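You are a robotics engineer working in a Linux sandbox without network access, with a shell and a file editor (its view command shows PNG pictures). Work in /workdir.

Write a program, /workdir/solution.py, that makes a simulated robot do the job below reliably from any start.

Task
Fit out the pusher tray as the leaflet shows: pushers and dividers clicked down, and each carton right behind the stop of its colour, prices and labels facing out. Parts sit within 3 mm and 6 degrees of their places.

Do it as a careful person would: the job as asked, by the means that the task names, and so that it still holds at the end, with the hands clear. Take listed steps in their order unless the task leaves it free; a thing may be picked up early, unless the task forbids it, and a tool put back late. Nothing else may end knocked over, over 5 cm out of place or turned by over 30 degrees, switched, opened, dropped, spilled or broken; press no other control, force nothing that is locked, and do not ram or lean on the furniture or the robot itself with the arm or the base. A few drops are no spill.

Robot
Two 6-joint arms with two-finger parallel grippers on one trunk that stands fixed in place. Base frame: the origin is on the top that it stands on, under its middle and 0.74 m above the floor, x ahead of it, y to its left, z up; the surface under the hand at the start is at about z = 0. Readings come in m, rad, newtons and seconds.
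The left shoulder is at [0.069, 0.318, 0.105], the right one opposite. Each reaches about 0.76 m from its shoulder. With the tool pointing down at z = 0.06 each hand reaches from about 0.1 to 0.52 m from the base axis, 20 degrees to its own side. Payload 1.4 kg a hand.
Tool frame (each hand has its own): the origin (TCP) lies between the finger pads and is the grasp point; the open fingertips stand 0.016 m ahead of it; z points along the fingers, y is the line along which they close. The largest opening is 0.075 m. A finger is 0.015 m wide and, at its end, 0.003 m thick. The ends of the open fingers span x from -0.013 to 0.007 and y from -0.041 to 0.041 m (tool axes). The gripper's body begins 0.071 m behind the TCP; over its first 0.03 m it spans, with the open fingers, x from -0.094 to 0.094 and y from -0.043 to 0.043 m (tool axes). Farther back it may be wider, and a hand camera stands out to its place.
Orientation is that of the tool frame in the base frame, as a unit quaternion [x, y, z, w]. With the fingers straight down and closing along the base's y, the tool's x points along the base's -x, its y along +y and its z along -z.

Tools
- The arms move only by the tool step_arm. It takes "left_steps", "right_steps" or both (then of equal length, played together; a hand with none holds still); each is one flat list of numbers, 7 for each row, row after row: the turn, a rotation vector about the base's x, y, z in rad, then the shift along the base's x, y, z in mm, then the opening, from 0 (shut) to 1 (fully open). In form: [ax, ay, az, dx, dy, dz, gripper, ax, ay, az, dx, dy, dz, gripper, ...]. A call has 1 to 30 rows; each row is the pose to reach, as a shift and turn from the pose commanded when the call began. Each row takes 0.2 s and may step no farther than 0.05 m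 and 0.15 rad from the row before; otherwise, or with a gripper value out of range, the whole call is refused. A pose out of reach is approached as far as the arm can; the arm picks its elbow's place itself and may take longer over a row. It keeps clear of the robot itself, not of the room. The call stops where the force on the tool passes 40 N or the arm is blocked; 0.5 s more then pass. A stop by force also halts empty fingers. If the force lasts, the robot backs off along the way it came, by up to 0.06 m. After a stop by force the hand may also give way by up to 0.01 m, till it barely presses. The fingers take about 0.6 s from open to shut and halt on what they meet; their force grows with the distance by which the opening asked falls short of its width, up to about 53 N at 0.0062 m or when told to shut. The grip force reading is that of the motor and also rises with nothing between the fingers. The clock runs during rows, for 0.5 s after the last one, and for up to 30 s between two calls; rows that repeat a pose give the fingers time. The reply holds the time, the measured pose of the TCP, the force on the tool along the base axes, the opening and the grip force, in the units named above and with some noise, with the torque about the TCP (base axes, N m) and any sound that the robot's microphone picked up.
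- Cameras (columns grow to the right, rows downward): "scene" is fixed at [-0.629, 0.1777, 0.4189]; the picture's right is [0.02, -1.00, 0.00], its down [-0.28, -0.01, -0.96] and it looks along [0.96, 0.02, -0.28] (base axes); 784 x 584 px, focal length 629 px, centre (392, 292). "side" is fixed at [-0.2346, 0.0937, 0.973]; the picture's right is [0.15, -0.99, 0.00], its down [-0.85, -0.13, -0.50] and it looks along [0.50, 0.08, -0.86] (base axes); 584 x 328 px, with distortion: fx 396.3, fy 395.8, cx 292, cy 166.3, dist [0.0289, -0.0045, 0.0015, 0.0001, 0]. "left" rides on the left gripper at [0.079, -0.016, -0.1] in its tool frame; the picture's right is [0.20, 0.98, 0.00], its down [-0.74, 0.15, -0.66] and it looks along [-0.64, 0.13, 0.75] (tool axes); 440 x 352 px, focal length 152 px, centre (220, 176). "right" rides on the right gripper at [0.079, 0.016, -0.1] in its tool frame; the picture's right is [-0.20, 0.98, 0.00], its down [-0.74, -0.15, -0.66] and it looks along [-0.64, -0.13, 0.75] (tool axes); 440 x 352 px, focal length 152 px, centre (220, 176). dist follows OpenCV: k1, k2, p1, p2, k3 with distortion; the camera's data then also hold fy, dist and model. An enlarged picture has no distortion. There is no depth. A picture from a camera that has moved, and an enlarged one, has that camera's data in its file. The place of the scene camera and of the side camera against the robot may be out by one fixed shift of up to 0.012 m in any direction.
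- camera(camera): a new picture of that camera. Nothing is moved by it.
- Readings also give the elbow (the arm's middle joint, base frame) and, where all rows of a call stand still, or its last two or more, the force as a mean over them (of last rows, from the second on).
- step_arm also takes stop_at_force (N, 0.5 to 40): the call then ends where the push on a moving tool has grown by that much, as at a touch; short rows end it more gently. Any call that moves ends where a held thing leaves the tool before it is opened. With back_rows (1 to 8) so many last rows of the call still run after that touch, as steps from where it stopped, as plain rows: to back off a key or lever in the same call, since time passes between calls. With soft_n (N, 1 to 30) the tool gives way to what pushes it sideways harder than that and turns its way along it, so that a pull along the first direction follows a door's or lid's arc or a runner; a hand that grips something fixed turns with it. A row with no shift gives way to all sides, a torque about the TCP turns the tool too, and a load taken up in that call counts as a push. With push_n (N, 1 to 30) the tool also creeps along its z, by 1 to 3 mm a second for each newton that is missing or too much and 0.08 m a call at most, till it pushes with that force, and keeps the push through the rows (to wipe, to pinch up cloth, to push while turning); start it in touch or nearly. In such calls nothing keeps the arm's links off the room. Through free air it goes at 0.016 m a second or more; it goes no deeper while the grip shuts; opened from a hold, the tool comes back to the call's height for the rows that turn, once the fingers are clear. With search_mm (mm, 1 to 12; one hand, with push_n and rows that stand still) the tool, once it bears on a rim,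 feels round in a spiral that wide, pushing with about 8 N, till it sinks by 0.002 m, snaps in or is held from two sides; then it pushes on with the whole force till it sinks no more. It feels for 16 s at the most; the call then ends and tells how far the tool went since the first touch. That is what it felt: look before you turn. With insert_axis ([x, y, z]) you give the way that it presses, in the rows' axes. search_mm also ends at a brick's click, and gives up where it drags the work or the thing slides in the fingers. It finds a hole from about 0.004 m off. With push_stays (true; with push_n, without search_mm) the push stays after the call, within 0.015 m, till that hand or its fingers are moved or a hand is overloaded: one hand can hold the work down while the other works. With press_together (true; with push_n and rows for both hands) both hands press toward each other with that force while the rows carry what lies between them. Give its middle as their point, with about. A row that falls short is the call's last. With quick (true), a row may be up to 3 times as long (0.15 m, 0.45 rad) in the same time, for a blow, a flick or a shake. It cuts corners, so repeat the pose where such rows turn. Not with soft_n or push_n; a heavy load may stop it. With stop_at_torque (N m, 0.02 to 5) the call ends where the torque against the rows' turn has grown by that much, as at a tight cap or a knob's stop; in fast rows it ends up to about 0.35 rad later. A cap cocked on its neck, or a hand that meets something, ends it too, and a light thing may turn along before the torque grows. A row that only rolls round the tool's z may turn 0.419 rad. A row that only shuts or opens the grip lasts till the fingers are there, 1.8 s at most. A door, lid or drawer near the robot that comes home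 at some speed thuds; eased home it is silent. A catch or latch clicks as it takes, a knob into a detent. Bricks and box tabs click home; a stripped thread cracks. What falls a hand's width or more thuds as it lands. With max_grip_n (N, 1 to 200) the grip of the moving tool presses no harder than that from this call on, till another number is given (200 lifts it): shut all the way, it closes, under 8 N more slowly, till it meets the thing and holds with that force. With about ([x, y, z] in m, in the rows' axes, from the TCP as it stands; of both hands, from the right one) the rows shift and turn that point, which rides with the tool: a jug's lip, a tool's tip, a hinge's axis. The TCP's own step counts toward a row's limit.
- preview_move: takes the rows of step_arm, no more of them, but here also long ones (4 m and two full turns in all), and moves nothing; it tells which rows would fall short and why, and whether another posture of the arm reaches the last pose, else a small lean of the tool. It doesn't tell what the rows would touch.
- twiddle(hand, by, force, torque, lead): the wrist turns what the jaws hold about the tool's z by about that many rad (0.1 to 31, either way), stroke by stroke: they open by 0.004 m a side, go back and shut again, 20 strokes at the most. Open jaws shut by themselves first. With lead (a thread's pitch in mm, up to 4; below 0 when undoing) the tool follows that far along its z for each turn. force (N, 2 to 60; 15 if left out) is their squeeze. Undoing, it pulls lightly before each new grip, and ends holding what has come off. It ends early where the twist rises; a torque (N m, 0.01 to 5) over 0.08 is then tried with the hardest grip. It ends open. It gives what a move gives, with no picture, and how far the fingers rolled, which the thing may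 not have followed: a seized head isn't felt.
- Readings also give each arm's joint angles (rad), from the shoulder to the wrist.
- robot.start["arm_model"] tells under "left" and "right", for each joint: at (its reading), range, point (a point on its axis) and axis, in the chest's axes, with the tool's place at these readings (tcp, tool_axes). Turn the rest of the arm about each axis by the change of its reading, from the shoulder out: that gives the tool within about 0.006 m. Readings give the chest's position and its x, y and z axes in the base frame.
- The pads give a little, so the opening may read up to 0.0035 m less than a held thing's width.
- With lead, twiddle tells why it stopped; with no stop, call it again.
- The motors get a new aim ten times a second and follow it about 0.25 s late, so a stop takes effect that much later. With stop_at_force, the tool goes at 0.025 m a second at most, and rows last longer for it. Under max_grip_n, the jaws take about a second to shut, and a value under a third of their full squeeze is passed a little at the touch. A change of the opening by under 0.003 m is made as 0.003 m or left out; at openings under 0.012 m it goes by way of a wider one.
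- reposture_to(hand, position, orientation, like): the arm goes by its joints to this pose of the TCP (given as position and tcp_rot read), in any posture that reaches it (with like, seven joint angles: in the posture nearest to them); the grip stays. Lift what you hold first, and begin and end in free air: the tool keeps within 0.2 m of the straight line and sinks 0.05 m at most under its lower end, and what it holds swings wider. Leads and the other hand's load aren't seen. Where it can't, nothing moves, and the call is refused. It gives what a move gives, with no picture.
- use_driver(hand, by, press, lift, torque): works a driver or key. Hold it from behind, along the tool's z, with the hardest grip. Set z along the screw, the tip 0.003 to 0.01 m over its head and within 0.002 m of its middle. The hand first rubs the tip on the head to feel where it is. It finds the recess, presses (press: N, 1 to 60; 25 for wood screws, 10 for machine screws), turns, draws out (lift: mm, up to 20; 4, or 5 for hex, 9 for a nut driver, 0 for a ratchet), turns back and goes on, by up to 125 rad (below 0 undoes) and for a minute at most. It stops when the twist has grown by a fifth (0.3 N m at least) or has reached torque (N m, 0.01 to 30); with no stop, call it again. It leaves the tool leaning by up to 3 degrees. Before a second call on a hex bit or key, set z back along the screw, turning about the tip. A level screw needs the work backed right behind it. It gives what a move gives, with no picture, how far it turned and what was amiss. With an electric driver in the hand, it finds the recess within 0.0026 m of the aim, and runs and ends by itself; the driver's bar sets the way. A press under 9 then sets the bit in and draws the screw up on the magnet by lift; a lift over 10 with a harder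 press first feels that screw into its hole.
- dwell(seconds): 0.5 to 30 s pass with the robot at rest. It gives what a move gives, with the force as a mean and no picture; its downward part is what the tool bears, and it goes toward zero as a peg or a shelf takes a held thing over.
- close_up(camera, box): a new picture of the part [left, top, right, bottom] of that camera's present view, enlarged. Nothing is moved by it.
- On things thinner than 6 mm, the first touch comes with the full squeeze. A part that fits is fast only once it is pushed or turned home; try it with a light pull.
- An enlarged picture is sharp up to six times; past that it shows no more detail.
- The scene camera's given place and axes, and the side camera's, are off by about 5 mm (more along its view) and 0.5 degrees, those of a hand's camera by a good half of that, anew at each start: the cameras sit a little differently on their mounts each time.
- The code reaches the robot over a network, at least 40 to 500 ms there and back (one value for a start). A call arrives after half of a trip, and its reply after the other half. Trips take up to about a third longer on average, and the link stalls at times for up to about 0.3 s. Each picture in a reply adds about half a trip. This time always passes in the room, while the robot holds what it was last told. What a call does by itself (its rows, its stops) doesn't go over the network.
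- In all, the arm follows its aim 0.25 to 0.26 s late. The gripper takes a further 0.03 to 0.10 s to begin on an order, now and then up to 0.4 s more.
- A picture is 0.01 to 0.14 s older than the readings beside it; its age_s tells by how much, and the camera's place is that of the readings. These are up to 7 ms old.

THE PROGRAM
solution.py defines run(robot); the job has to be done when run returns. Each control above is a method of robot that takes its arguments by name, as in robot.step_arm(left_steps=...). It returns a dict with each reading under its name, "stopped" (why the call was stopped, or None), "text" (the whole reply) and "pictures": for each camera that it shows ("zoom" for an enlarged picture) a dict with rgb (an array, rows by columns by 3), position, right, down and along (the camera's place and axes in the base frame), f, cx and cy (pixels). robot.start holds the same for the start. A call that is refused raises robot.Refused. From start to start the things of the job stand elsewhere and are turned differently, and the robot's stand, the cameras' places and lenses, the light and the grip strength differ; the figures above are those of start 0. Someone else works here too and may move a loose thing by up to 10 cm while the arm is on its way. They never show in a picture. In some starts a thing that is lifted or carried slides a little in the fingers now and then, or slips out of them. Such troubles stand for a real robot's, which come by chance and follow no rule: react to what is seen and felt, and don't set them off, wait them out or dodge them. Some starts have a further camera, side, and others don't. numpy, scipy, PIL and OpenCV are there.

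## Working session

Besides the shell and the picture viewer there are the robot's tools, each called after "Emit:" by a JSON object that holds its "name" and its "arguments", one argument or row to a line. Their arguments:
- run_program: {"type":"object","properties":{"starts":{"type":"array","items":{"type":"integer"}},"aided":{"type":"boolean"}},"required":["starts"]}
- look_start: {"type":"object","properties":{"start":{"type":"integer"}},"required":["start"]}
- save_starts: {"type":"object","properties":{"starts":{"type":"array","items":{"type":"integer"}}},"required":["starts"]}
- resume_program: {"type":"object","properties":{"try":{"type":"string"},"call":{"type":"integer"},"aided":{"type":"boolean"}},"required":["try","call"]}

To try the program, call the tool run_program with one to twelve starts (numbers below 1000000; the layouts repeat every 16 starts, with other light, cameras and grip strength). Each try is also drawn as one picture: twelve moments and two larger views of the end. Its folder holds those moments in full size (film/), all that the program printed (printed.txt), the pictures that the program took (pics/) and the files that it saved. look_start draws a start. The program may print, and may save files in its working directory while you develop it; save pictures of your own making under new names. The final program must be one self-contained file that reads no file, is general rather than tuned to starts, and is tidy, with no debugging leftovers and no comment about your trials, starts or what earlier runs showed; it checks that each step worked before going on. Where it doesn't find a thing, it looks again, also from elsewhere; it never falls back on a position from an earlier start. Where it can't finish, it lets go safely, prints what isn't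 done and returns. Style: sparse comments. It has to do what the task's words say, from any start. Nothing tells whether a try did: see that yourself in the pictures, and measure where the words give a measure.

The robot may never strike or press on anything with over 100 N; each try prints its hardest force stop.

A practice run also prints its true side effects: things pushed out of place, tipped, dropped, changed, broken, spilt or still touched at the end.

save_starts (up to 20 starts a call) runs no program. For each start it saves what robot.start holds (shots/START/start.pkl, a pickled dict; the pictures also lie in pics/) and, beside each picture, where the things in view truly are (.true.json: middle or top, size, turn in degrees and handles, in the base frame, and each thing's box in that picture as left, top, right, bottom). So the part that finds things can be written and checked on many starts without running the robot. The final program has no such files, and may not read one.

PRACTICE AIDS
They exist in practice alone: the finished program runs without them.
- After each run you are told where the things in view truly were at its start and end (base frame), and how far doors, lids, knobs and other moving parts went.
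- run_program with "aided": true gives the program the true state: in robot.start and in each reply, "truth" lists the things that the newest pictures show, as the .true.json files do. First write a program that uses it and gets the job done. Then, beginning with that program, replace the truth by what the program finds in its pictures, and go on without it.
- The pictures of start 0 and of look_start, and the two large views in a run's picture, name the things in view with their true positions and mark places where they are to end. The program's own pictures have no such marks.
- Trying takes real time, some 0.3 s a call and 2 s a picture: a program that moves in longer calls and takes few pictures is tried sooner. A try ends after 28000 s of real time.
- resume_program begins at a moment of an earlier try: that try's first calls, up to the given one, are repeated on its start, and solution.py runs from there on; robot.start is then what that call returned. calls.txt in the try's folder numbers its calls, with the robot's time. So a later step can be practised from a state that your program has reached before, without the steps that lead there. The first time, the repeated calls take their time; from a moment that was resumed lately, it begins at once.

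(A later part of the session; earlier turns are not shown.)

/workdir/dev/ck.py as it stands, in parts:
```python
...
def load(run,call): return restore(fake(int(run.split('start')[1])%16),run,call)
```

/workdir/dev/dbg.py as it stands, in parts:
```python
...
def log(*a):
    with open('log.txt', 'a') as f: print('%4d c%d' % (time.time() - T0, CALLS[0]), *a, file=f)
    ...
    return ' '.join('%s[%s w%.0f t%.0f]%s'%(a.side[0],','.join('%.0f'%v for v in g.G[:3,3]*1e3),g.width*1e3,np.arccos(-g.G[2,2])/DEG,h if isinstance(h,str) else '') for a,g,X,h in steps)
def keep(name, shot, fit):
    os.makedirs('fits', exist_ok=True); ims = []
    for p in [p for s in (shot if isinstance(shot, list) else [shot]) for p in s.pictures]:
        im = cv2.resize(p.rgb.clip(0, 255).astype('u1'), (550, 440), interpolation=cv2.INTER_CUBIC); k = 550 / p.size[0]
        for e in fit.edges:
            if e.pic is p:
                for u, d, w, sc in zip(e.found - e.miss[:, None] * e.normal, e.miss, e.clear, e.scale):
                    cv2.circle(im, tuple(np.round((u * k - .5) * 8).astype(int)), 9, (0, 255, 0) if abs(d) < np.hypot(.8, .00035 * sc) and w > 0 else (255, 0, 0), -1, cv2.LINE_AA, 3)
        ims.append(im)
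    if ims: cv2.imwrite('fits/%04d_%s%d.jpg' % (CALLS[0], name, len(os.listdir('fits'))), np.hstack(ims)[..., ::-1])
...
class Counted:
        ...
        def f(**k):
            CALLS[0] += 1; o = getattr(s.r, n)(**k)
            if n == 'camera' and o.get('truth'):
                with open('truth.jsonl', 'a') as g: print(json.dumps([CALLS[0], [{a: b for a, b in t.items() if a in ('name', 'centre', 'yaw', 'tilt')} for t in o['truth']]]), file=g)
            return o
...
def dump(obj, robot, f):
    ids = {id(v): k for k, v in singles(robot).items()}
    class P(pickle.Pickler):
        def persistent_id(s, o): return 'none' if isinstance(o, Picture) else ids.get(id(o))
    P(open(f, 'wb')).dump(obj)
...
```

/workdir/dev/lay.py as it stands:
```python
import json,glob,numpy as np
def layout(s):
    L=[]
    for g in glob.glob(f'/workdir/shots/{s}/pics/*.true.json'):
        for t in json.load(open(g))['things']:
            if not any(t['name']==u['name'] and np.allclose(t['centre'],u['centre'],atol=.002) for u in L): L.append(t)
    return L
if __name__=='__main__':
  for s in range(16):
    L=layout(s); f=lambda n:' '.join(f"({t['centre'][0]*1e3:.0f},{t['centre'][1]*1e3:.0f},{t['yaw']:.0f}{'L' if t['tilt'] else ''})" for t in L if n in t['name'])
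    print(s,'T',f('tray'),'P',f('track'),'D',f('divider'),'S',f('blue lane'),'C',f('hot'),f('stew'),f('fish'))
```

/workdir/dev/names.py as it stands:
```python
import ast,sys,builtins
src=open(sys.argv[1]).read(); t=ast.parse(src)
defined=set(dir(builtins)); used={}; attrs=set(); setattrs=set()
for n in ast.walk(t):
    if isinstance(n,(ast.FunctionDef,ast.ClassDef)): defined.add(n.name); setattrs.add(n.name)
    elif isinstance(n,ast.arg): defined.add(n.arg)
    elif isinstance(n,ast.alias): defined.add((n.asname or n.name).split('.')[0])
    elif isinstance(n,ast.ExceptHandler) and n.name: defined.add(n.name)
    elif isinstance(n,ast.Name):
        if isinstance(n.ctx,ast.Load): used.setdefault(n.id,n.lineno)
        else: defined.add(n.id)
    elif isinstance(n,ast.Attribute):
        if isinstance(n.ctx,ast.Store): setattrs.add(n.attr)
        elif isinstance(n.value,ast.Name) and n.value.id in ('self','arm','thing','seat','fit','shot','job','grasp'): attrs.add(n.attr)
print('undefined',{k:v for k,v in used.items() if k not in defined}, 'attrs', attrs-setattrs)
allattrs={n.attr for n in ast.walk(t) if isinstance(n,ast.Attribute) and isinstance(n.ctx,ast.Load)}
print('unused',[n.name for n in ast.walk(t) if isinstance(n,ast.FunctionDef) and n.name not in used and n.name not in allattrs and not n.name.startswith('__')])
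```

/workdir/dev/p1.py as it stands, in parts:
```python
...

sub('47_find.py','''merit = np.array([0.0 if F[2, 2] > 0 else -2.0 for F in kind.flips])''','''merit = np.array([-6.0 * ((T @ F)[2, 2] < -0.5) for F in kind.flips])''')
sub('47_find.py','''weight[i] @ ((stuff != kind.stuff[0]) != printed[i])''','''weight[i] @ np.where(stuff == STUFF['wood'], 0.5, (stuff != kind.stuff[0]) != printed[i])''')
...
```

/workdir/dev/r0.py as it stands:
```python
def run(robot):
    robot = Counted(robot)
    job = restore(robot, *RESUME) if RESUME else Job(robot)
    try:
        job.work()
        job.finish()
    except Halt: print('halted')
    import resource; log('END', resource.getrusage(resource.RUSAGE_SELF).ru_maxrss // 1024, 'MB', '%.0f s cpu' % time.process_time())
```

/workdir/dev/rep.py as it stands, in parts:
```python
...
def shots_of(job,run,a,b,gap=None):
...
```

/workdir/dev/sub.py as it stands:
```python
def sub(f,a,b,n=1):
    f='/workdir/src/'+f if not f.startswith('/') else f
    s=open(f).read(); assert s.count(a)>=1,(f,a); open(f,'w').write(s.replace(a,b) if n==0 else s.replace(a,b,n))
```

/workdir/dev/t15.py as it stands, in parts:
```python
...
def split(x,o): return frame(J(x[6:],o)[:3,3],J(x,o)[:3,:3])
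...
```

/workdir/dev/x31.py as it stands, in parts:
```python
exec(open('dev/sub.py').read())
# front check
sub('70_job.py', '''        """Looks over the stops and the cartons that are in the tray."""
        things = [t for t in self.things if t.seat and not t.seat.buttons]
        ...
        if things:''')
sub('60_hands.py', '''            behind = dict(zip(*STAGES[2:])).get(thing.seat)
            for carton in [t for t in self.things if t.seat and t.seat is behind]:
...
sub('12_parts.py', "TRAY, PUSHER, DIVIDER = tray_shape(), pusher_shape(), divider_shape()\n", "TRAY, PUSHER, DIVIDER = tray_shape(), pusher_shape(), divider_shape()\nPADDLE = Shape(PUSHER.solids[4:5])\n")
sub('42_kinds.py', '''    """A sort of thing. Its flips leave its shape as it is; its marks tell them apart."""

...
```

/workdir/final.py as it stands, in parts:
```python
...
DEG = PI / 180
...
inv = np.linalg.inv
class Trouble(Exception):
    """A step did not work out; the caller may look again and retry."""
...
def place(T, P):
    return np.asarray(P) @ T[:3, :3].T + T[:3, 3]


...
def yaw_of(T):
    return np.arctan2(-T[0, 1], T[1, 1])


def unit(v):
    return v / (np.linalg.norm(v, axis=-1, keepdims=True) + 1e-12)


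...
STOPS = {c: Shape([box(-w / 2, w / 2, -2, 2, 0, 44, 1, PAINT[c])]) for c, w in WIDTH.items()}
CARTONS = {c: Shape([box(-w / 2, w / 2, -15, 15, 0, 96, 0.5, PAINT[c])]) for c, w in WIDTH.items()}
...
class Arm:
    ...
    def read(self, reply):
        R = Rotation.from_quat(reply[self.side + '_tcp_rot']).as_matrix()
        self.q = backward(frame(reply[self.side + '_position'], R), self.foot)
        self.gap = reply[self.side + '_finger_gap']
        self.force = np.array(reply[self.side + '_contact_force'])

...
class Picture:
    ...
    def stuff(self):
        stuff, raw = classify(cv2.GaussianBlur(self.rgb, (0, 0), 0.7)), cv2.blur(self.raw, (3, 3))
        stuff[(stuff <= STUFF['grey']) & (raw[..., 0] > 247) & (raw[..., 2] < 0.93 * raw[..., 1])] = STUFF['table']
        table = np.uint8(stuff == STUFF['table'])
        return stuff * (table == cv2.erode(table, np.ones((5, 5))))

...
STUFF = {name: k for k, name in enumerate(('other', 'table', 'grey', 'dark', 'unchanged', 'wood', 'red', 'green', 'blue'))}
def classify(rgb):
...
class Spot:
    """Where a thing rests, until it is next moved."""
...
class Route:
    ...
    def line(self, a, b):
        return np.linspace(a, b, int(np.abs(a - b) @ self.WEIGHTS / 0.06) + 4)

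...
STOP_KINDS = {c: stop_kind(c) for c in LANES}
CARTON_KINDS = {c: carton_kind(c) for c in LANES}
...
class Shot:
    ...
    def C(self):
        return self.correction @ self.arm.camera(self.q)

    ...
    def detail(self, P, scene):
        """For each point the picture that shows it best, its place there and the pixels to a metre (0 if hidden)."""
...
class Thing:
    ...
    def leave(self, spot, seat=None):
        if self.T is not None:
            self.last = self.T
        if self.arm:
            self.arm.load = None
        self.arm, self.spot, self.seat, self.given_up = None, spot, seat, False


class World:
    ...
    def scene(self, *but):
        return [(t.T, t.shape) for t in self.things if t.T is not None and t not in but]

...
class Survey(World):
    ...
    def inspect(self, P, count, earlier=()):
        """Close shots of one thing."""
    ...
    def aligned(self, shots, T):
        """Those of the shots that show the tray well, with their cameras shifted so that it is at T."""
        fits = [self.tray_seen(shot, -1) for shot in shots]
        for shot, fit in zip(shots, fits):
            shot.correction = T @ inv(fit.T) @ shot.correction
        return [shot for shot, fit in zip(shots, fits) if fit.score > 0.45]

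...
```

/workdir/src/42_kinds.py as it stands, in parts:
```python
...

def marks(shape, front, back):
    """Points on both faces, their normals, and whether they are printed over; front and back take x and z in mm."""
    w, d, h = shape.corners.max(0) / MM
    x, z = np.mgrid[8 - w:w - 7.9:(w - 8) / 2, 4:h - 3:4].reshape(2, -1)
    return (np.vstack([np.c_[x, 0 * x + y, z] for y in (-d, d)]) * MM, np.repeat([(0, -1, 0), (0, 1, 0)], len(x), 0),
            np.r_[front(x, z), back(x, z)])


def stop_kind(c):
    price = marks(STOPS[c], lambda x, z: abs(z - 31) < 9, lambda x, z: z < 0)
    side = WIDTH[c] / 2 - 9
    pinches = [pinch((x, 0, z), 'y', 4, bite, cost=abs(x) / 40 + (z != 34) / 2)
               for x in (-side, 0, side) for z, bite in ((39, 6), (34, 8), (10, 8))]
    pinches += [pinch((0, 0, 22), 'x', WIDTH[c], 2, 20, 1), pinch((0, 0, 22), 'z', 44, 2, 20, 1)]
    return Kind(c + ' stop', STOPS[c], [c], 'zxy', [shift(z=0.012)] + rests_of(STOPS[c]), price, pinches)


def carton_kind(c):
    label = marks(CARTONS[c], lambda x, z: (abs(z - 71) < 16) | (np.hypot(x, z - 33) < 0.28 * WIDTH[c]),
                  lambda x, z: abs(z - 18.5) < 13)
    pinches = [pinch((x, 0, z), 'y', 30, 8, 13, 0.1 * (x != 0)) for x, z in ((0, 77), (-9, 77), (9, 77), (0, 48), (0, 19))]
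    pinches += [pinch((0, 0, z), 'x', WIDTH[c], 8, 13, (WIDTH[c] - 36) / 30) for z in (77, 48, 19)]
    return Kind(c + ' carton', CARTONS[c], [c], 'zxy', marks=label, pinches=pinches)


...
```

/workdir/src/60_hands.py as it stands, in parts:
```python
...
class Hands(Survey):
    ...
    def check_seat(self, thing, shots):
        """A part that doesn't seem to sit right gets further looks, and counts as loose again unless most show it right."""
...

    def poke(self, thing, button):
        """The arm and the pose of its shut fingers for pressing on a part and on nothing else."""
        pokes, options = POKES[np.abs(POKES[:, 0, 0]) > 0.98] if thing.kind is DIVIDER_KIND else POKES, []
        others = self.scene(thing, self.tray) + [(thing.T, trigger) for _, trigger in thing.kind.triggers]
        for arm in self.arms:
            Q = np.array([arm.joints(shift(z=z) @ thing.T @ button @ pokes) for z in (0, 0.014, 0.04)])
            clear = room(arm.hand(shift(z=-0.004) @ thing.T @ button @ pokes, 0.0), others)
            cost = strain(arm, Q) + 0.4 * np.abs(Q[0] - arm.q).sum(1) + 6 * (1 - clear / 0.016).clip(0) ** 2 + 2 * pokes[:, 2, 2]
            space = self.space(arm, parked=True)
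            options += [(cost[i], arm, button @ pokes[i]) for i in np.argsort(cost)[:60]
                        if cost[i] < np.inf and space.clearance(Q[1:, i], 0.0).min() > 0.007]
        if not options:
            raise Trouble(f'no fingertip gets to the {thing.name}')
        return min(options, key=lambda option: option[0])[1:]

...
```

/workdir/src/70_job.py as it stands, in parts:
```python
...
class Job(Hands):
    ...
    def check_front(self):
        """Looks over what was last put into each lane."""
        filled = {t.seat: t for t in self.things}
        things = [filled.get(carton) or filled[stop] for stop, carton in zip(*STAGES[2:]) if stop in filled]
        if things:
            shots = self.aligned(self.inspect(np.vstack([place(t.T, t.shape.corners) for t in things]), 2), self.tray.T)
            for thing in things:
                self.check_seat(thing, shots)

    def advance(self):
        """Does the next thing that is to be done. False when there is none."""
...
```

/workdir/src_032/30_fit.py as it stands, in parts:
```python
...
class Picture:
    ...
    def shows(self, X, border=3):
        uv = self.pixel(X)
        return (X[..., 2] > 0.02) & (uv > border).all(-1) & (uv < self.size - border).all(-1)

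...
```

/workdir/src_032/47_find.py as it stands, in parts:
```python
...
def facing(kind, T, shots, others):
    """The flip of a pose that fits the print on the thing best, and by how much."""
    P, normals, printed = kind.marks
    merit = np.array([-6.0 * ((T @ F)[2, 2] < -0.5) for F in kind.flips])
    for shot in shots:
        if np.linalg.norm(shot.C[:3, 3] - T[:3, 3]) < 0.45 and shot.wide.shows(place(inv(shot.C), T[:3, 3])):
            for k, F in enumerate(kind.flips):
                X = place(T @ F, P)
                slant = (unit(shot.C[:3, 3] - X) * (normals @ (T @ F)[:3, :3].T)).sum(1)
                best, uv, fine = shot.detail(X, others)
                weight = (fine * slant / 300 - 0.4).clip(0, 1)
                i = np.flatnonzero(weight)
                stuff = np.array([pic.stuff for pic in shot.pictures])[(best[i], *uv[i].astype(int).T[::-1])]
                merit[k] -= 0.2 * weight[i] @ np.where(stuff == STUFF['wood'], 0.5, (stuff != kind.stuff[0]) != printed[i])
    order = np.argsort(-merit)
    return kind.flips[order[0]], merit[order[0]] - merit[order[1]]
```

View /workdir/v.png

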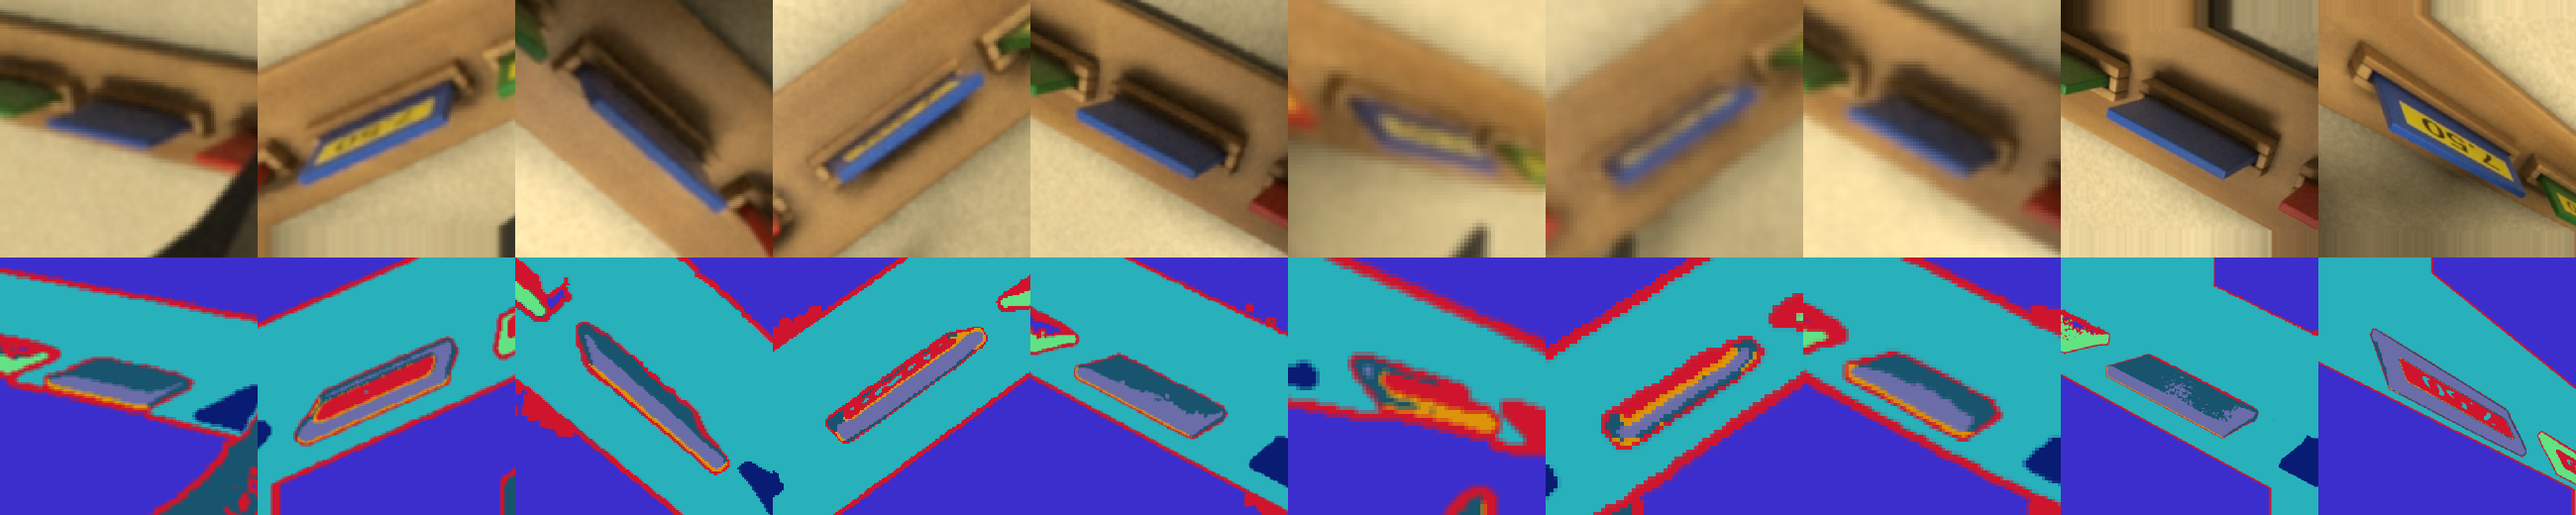

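```bash
cd /workdir; cat > dev/t94.py <<'E'
exec(open('/workdir/dev/rep.py').read())
NAMES={'red lane':'red stop','green lane':'green stop','blue lane':'blue stop','hot':'red carton','stew':'green carton','fish':'blue carton'}
def survey_of(run):
    cks=sorted(int(f[:-4]) for f in os.listdir(f'runs/{run}/ck')); c=[c for c in cks if c>60][0]
    job=load(run,c); yaw={}
    for l in open(f'runs/{run}/truth.jsonl'):
        k,T=json.loads(l)
        if k>c: break
        for t in T:
            for a,b in NAMES.items():
                if t['name'].startswith(a): yaw[b]=t['yaw']
    shots=shots_of(job,run,50,c)
    for t in job.things:
        if t.name in yaw and t.spot and t.T[2,2]>.9:
            wrong=np.cos(yaw_of(t.T)-yaw[t.name]*DEG)<0
            yield job,t,(t.T@t.kind.flips[1] if wrong else t.T),shots,wrong
if __name__=='__main__' and len(sys.argv)>1:
    run=sys.argv[1]; out=[]
    for job,t,T,shots,wrong in survey_of(run):
        if wrong: print(run,t.name,'WRONG')
        P,normals,printed=t.kind.marks; X=place(T,P)
        for shot in shots:
            if np.linalg.norm(shot.C[:3,3]-T[:3,3])<.45 and shot.wide.shows(place(inv(shot.C),T[:3,3])):
                slant=(unit(shot.C[:3,3]-X)*(normals@T[:3,:3].T)).sum(1); best,uv,fine=shot.detail(X,job.scene(t))
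                w=(fine*slant/300-.4).clip(0,1); i=np.flatnonzero(w)
                if len(i):
                    rgb=np.array([pic.rgb for pic in shot.pictures])[(best[i],*uv[i].astype(int).T[::-1])]
                    out.append((run,t.name,shot.call,np.c_[P[i]*1e3,printed[i],w[i],rgb]))
    pickle.dump(out,open(f'/tmp/marks_{run}.pkl','wb'))
E
ls runs | grep "^03[23]\|^028" | xargs -P 6 -n1 timeout 500 python dev/t94.py 2>&1 | tail; ls /tmp/marks_* | wc -l; sed -n 1,37p src/30_fit.py
```

```text
032_start116 blue stop WRONG
033_start116 blue stop WRONG
31
# ---------------------------------------------------------------- fitting shapes to pictures

class Picture:
    """One picture, balanced so that the table has its usual colour."""

    def __init__(self, data, table):
        self.f, self.centre, self.table = data['f'], np.array([data['cx'], data['cy']]), table
        self.raw, self.size = data['rgb'], np.array(data['rgb'].shape[1::-1])

    @property
    @lru_cache(maxsize=16)
    def rgb(self):
        return cv2.GaussianBlur(self.raw * np.float32(TABLE / self.table), (0, 0), 0.7)

    @cached_property
    def stuff(self):
        stuff, raw = classify(cv2.GaussianBlur(self.rgb, (0, 0), 0.7)), cv2.blur(self.raw, (3, 3))
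        stuff[(stuff <= STUFF['grey']) & (raw[..., 0] > 247) & (raw[..., 2] < 0.93 * raw[..., 1])] = STUFF['table']
        table = np.uint8(stuff == STUFF['table'])
        return stuff * (table == cv2.erode(table, np.ones((5, 5))))

    def pixel(self, X):
        return self.centre + self.f * X[..., :2] / np.maximum(X[..., 2:], 0.005)

    def ray(self, uv):
        return unit(np.concatenate([(uv - self.centre) / self.f, np.ones(uv.shape[:-1] + (1,))], -1))

    def shows(self, X, border=3):
        uv = self.pixel(X)
        return (X[..., 2] > 0.02) & (uv > border).all(-1) & (uv < self.size - border).all(-1)

    def sample(self, uv):
        q = (np.atleast_3d(uv) if uv.ndim == 3 else uv[:, None]).astype(np.float32) - 0.5
        out = cv2.remap(self.rgb, q[..., 0], q[..., 1], cv2.INTER_LINEAR, borderMode=cv2.BORDER_REPLICATE)
        return out if uv.ndim == 3 else out[:, 0]
```

```bash
cd /workdir; cat > dev/t95.py <<'E'
import pickle,glob,numpy as np,cv2
D=sum((pickle.load(open(f,'rb')) for f in glob.glob('/tmp/marks_*.pkl')),[])
rows=[]
for kind in ('stop','carton'):
    row=[]
    for c in ('red','green','blue'):
        A=np.vstack([d[3] for d in D if d[1]==c+' '+kind]); A=A[A[:,4]>.25]
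        r,g,b=np.log(A[:,5:8]+4).T; im=np.full((420,560,3),255,'u1')
        x=(r-g+1.2)/3*560; y=420-(g-b+1)/2.8*420
        cv2.line(im,(224,0),(224,420),(200,200,200)); cv2.line(im,(0,270),(560,270),(200,200,200))
        for k in np.arange(-1,2,.5): cv2.putText(im,'%.1f'%k,(int((k+1.2)/3*560),415),0,.4,(0,0,0)); cv2.putText(im,'%.1f'%k,(2,int(420-(k+1)/2.8*420)),0,.4,(0,0,0))
        for i in np.random.default_rng(0).permutation(len(A))[:6000]:
            col=(0,0,255) if A[i,3] and A[i,1]<0 else (0,160,255) if A[i,3] else (0,160,0) if A[i,1]<0 else (255,0,0)
            cv2.circle(im,(int(x[i]),int(y[i])),1,col,-1)
        cv2.putText(im,c+' '+kind,(380,20),0,.6,(0,0,0)); row.append(im)
    rows.append(np.hstack(row))
cv2.imwrite('v.png',np.vstack(rows))
E
python dev/t95.py
```

```text
(no output)
```

View /workdir/v.png

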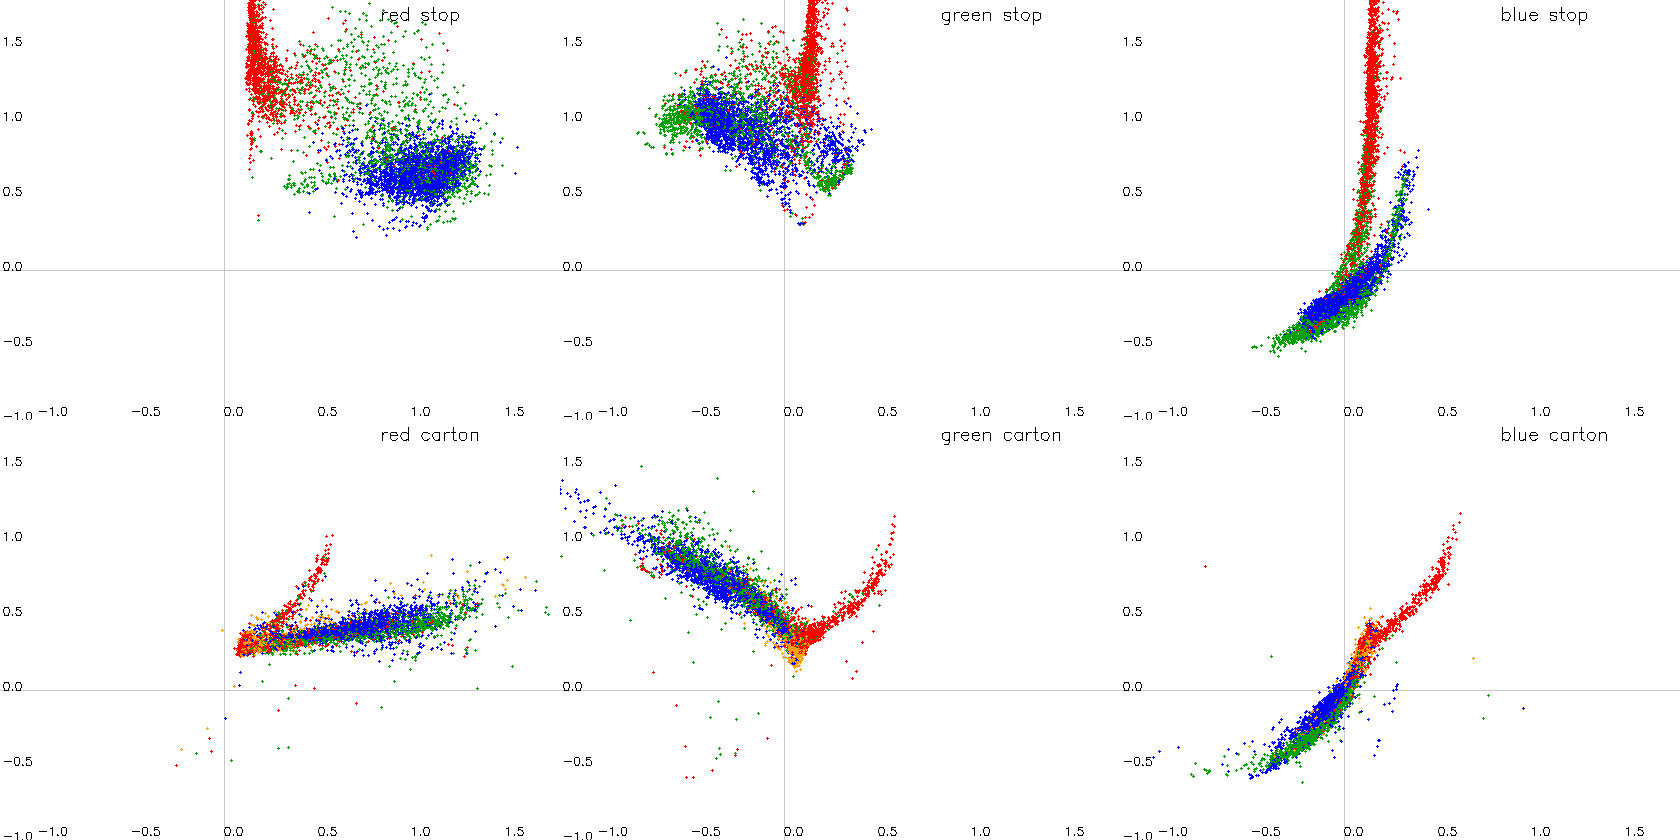

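```bash
cd /workdir; cat > dev/t96.py <<'E'
exec(open('/workdir/dev/env.py').read())
import glob,collections
D=sum((pickle.load(open(f,'rb')) for f in glob.glob('/tmp/marks_*.pkl')),[])
K={k.name:k for k in [*STOP_KINDS.values(),*CARTON_KINDS.values()]}
def old(name,rgb):
    s=classify(rgb); return np.where(s==STUFF['wood'],.5,s!=K[name].stuff[0])
def new(name,rgb):
    r,g,b=np.log(rgb+4).T; red,warm=r-g,g-b; s=classify(rgb)
    paint=s==K[name].stuff[0]
    ink=(abs(red-.13)<.15)&(warm>1.05) if 'stop' in name else (abs(red-.13)<.11)&(abs(warm-.3)<.15)
    return .5+.5*ink-.5*(paint&~ink)
def new2(name,rgb):
    r,g,b=np.log(rgb+4).T; red,warm=r-g,g-b
    paint={'r':red>.55,'g':red<-.15,'b':red+warm<.05}[name[0]]
    ink=(abs(red-.13)<.15)&(warm>1.05) if 'stop' in name else (abs(red-.13)<.11)&(abs(warm-.3)<.15)
    return .5+.5*ink-.5*(paint&~ink)
for f in (old,new,new2):
    tot=collections.defaultdict(float); per=collections.defaultdict(list)
    for run,name,call,A in D:
        P,_,pr=K[name].marks; other=pr[cdist(A[:,:3]*(-1,-1,1),P*1e3).argmin(1)]; ink=f(name,A[:,5:8])
        m=.2*A[:,4]@(abs(ink-other)-abs(ink-A[:,3])); tot[name,run]+=m; per[name].append(m)
    print(f.__name__)
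    for name in K:
        t=np.sort([v for (n,r),v in tot.items() if n==name]); p=np.sort(per[name])
        print('  %-13s'%name,t[:6],'med %.1f'%np.median(t),'| worst shots',p[:5],'neg sum %.1f of %.1f'%(p[p<0].sum(),p[p>0].sum()))
E
python dev/t96.py
```

```text
old
  red stop      [4.82 5.66 5.69 5.91 6.02 6.34] med 10.2 | worst shots [-0.47 -0.25 -0.2  -0.2  -0.19] neg sum -2.2 of 330.9
  green stop    [5.89 5.91 6.28 7.42 7.72 8.03] med 11.3 | worst shots [-4.   -3.6  -2.3  -2.27 -1.54] neg sum -24.7 of 354.9
  blue stop     [-4.17 -2.34  6.9   7.48  7.62  8.82] med 11.9 | worst shots [-3.97 -3.6  -3.58 -2.85 -2.8 ] neg sum -35.6 of 400.8
  red carton    [15.11 18.52 19.19 20.43 20.87 21.22] med 31.9 | worst shots [-1.46 -1.23 -0.84 -0.35 -0.04] neg sum -3.9 of 1083.9
  green carton  [15.58 16.47 19.15 19.49 19.73 21.65] med 28.8 | worst shots [-6.21 -5.44 -4.73 -4.2  -4.03] neg sum -59.9 of 1099.8
  blue carton   [ 9.99 11.08 11.24 11.67 12.33 12.42] med 21.4 | worst shots [-6.94 -6.28 -5.63 -5.44 -3.96] neg sum -65.7 of 759.1
new
  red stop      [5.58 5.9  5.97 7.12 7.33 7.4 ] med 11.3 | worst shots [-0.4  -0.13 -0.09 -0.07 -0.05] neg sum -0.8 of 367.3
  green stop    [4.61 7.08 7.17 8.02 8.19 8.91] med 11.5 | worst shots [-1.48 -1.2  -1.16 -0.79 -0.49] neg sum -5.9 of 345.2
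  blue stop     [2.44 3.6  4.83 4.9  5.08 5.8 ] med 8.5 | worst shots [-0.26 -0.19 -0.13 -0.13 -0.08] neg sum -1.0 of 289.9
  red carton    [14.9  18.62 18.88 20.35 20.92 21.37] med 31.5 | worst shots [-1.46 -1.23 -0.75 -0.44 -0.08] neg sum -4.0 of 1071.1
  green carton  [13.78 19.5  21.54 22.01 24.7  25.04] med 32.6 | worst shots [-3.06 -1.23 -0.98 -0.23 -0.18] neg sum -6.0 of 1120.3
  blue carton   [14.49 14.82 16.82 17.08 19.71 20.28] med 26.2 | worst shots [-1.32 -0.58 -0.48 -0.47 -0.47] neg sum -4.1 of 860.7
new2
  red stop      [5.58 5.9  5.97 7.12 7.33 7.4 ] med 11.3 | worst shots [-0.4  -0.13 -0.09 -0.07 -0.05] neg sum -0.8 of 367.3
  green stop    [4.61 7.08 7.17 8.02 8.19 8.91] med 11.5 | worst shots [-1.48 -1.2  -1.16 -0.79 -0.49] neg sum -5.9 of 345.2
  blue stop     [3.65 4.85 5.51 6.12 6.86 6.93] med 10.0 | worst shots [-0.8  -0.8  -0.34 -0.31 -0.3 ] neg sum -3.9 of 323.2
  red carton    [14.9  18.62 18.88 20.35 20.92 21.37] med 31.5 | worst shots [-1.46 -1.23 -0.75 -0.44 -0.08] neg sum -4.0 of 1071.1
  green carton  [13.78 19.5  21.54 22.01 24.7  25.04] med 32.6 | worst shots [-3.06 -1.96 -0.98 -0.23 -0.18] neg sum -6.7 of 1121.3
  blue carton   [18.91 19.07 19.75 20.71 21.25 24.89] med 31.2 | worst shots [-0.73 -0.44 -0.42 -0.28 -0.19] neg sum -2.5 of 1030.8
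```

```bash
cd /workdir; cp -r src src_033; python - <<'E'
exec(open('dev/sub.py').read())
sub('47_find.py','''    P, normals, printed = kind.marks
''','''    P, normals, printed, (low, high) = kind.marks
''')
sub('47_find.py','''                stuff = np.array([pic.stuff for pic in shot.pictures])[(best[i], *uv[i].astype(int).T[::-1])]
                merit[k] -= 0.2 * weight[i] @ np.where(stuff == STUFF['wood'], 0.5, (stuff != kind.stuff[0]) != printed[i])
''','''                rgb = np.array([shot.pictures[n].rgb[v, u] for n, (u, v) in zip(best[i], uv[i].astype(int))]).reshape(-1, 3)
                r, g, b = np.log(rgb + 4).T
                inked = (0 < r - g) & (r - g < 0.26) & (low < g - b) & (g - b < high)
                merit[k] -= 0.2 * weight[i] @ np.abs(np.where(inked, 1, 0.5 * (classify(rgb) != kind.stuff[0])) - printed[i])
''')
sub('42_kinds.py','''def marks(shape, front, back):
    """Points on both faces, their normals, and whether they are printed over; front and back take x and z in mm."""
''','''def marks(shape, yellowness, front, back):
    """Points on both faces, their normals, whether they are printed over, and the range of the print's yellowness.

    front and back take x and z in mm."""
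''')
sub('42_kinds.py','''            np.r_[front(x, z), back(x, z)])''','''            np.r_[front(x, z), back(x, z)], yellowness)''')
sub('42_kinds.py','marks(STOPS[c], lambda','marks(STOPS[c], (1.05, np.inf), lambda')
sub('42_kinds.py','marks(CARTONS[c], lambda','marks(CARTONS[c], (0.15, 0.45), lambda')
sub('60_hands.py','''    def poke(self, thing, button):''','''    def check_facing(self, thing, shots):
        """A part counts as loose again if its print faces the wrong way."""
        for further in (True, True, False):
            flip, margin = facing(thing.kind, thing.T, shots, self.scene(thing))
            log('   faces out?', thing.name, flip is thing.kind.flips[0], round(margin, 1))  #D
            if margin > (1.5 if flip is thing.kind.flips[0] else 3.5):
                break
            if not further:
                return
            shots = shots + self.aligned(self.inspect(place(thing.T, thing.shape.corners), 1, shots), self.tray.T)
        if flip is not thing.kind.flips[0]:
            thing.leave(Spot(thing.T @ flip))
            raise Trouble(f'the {thing.name} is the wrong way round')

    def poke(self, thing, button):''')
sub('70_job.py','''                self.check_seat(thing, shots)
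''','''                self.check_seat(thing, shots)
                self.check_facing(thing, shots)
''')
E
cat > dev/t97.py <<'E'
exec(open('/workdir/dev/rep.py').read())
def log(*a): pass
run=sys.argv[1]; L=open(f'runs/{run}/log.txt').read().split('\n')
cks=sorted(int(f[:-4]) for f in os.listdir(f'runs/{run}/ck'))
for kind in ('stop','carton'):
    cs=[int(l.split()[1][1:]) for l in L if 'seated?' in l and kind in l]
    c=[c for c in cs if cs.count(c)>=3]
    if not c: continue
    c=c[0]; k=max(x for x in cks if x<c); job=load(run,k); shots=job.aligned(shots_of(job,run,k+1,c),job.tray.T); s=run+' '+kind
    for t in job.things:
        if t.seat and kind in t.name:
            fl,m=facing(t.kind,t.T,shots,job.scene(t)); s+=' | %s %s%.1f'%(t.name[:3],'+' if fl is t.kind.flips[0] else '-',m)
    print(s,[np.round(place(inv(job.tray.T),x.C[:3,3])*1e3).tolist() for x in shots])
E
sed -i 's/^def keep(name, shot, fit):/def keep(name, shot, fit):\n    if "runs" not in os.getcwd(): return/' dev/dbg.py
ls runs | grep "^03[23]" | xargs -P 6 -n1 timeout 500 python dev/t97.py 2>&1 | sort | cut -c1-170
```

```text
032_start112 carton | red +7.2 | gre +8.2 | blu +7.4 [[28.0, -195.0, 280.0], [192.0, -58.0, 288.0]]
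032_start112 stop | red +5.0 | gre +5.4 | blu +5.2 [[14.0, -186.0, 268.0], [13.0, 28.0, 285.0]]
032_start114 carton | red +6.3 | gre +8.9 | blu +9.6 [[84.0, -177.0, 289.0], [100.0, -30.0, 258.0]]
032_start114 stop | red +0.0 | gre +0.8 | blu +3.0 [[94.0, -33.0, 257.0], [-49.0, -149.0, 277.0]]
032_start117 carton | red +10.9 | gre +14.0 | blu -1.2 [[-162.0, -203.0, 264.0], [111.0, -192.0, 296.0]]
032_start117 stop | red +4.0 | gre +7.2 | blu +2.8 [[50.0, -208.0, 229.0], [58.0, -9.0, 239.0]]
032_start121 carton | red +2.4 | gre +3.9 | blu +6.7 [[56.0, -194.0, 285.0], [91.0, -20.0, 270.0]]
032_start121 stop | red +3.8 | gre +3.2 | blu +1.8 [[-91.0, -217.0, 238.0], [99.0, -126.0, 251.0]]
032_start123 carton | red +11.4 | gre +13.2 | blu +14.4 [[8.0, -208.0, 292.0], [48.0, 5.0, 280.0]]
032_start123 stop | red +5.6 | gre +7.2 | blu +5.6 [[45.0, 10.0, 268.0], [-4.0, -195.0, 271.0]]
032_start125 carton | red +9.9 | gre +14.7 | blu +13.6 [[24.0, 7.0, 282.0], [5.0, -206.0, 267.0]]
032_start125 stop | red +0.6 | gre +3.5 | blu +4.0 [[-76.0, -145.0, 287.0], [106.0, -10.0, 229.0]]
032_start129 carton | red +7.2 | gre +9.8 | blu +9.0 [[-18.0, -163.0, 285.0], [22.0, -13.0, 293.0]]
032_start129 stop | red +4.0 | gre +5.1 | blu +5.0 [[-53.0, -266.0, 248.0], [110.0, -35.0, 238.0]]
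033_start116 carton | red +6.9 | gre +8.2 | blu +9.6 [[85.0, -217.0, 291.0], [142.0, -30.0, 257.0]]
033_start116 stop | red +4.2 | gre +7.4 | blu -4.6 [[80.0, -216.0, 272.0], [99.0, 3.0, 275.0]]
033_start124 carton | red +6.4 | gre +11.4 | blu +10.0 [[-30.0, -170.0, 261.0], [20.0, -19.0, 287.0]]
033_start124 stop | red +4.5 | gre +6.4 | blu +5.8 [[20.0, -23.0, 277.0], [15.0, -232.0, 259.0]]
033_start130 carton | red +6.6 | gre +8.2 | blu +7.6 [[93.0, -52.0, 307.0], [-53.0, -205.0, 242.0]]
033_start130 stop | red +0.0 | gre +2.4 | blu +4.0 [[99.0, -27.0, 259.0], [-48.0, -156.0, 278.0]]
033_start134 carton | red +9.9 | gre +12.8 | blu +11.3 [[-37.0, -155.0, 256.0], [15.0, -7.0, 297.0]]
033_start134 stop | red +2.3 | gre +4.6 | blu +4.4 [[45.0, -172.0, 258.0], [13.0, -6.0, 293.0]]
033_start135 carton | red +7.4 | gre +8.2 | blu +7.0 [[-34.0, -253.0, 289.0], [-96.0, -32.0, 357.0]]
033_start135 stop | red +7.2 | gre +7.3 | blu +3.7 [[-34.0, -237.0, 259.0], [-165.0, -13.0, 252.0]]
033_start136 carton | red +7.8 | gre +11.0 | blu +10.3 [[26.0, -186.0, 231.0], [42.0, -2.0, 295.0]]
033_start136 stop | red +0.0 | gre +1.7 | blu +3.3 [[-85.0, -137.0, 288.0], [147.0, -16.0, 273.0]]
033_start138 stop | red +4.6 | gre +6.3 | blu +6.6 [[58.0, -203.0, 231.0], [39.0, -16.0, 281.0]]
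033_start139 carton | red +4.8 | gre +7.8 | blu +7.6 [[-29.0, -91.0, 318.0], [-43.0, -278.0, 322.0]]
033_start139 stop | red +2.8 | gre +4.0 | blu +4.0 [[63.0, -148.0, 259.0], [47.0, 11.0, 279.0]]
033_start141 carton | red +9.6 | gre +11.4 | blu +11.5 [[27.0, 13.0, 297.0], [6.0, -203.0, 267.0], [-110.0, -46.0, 283.0]]
033_start141 stop | red +0.4 | gre +3.5 | blu +4.0 [[-77.0, -150.0, 287.0], [108.0, -8.0, 230.0]]
033_start142 carton | red +7.4 | gre +12.1 | blu +12.3 [[112.0, -214.0, 281.0], [52.0, -22.0, 273.0]]
033_start142 stop | red +4.0 | gre +6.8 | blu +6.2 [[21.0, -209.0, 224.0], [48.0, -25.0, 273.0]]
033_start143 carton | red +7.4 | gre +11.7 | blu +8.3 [[32.0, 12.0, 305.0], [-51.0, -177.0, 250.0]]
033_start143 stop | red +0.4 | gre +2.8 | blu +4.0 [[-150.0, -145.0, 233.0], [112.0, -11.0, 234.0]]
```

```bash
cd /workdir; ls; ls runs | tail -30; wc -l src/*.py; cat dev/b.sh; cat dev/f.sh
```

```text
dev
final.py
pics
runs
shots
solution.py
src
src_023
src_026
src_027
src_028
src_031
src_032
src_033
start0
v
v.png
031_start115
031_start116
031_start117
031_start121
031_start123
031_start124
031_start125
031_start129
032_start112
032_start114
032_start115
032_start116
032_start117
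032_start121
032_start123
032_start124
032_start125
032_start129
033_start115
033_start116
033_start124
033_start130
033_start134
033_start135
033_start136
033_start138
033_start139
033_start141
033_start142
033_start143
   106 src/00_head.py
    73 src/10_solids.py
    62 src/12_parts.py
    22 src/14_robot.py
   236 src/20_arm.py
   203 src/30_fit.py
    71 src/35_adjust.py
   137 src/40_space.py
   148 src/42_kinds.py
    67 src/45_shot.py
   137 src/47_find.py
   128 src/50_world.py
   337 src/52_survey.py
   232 src/55_plan.py
   455 src/60_hands.py
   177 src/70_job.py
  2591 total
#!/bin/bash
# usage: b.sh "python settings"
cd /workdir; (cat src/*.py dev/dbg.py; echo "RESUME = None"; echo "$1"; cat dev/r0.py) > solution.py; python3 -c "import ast;ast.parse(open('solution.py').read())" && python3 dev/names.py solution.py; wc -l solution.py
#!/bin/bash
# final build to $1
cd /workdir; cat src/*.py | grep -v '#D$' > $1; python3 -c "import ast;ast.parse(open('$1').read())" && python3 dev/names.py $1; wc -l $1; awk 'length>130{print FILENAME": "FNR": "length}' $1; grep -n "log(\|keep(\|checkpoint\|#D" $1
```

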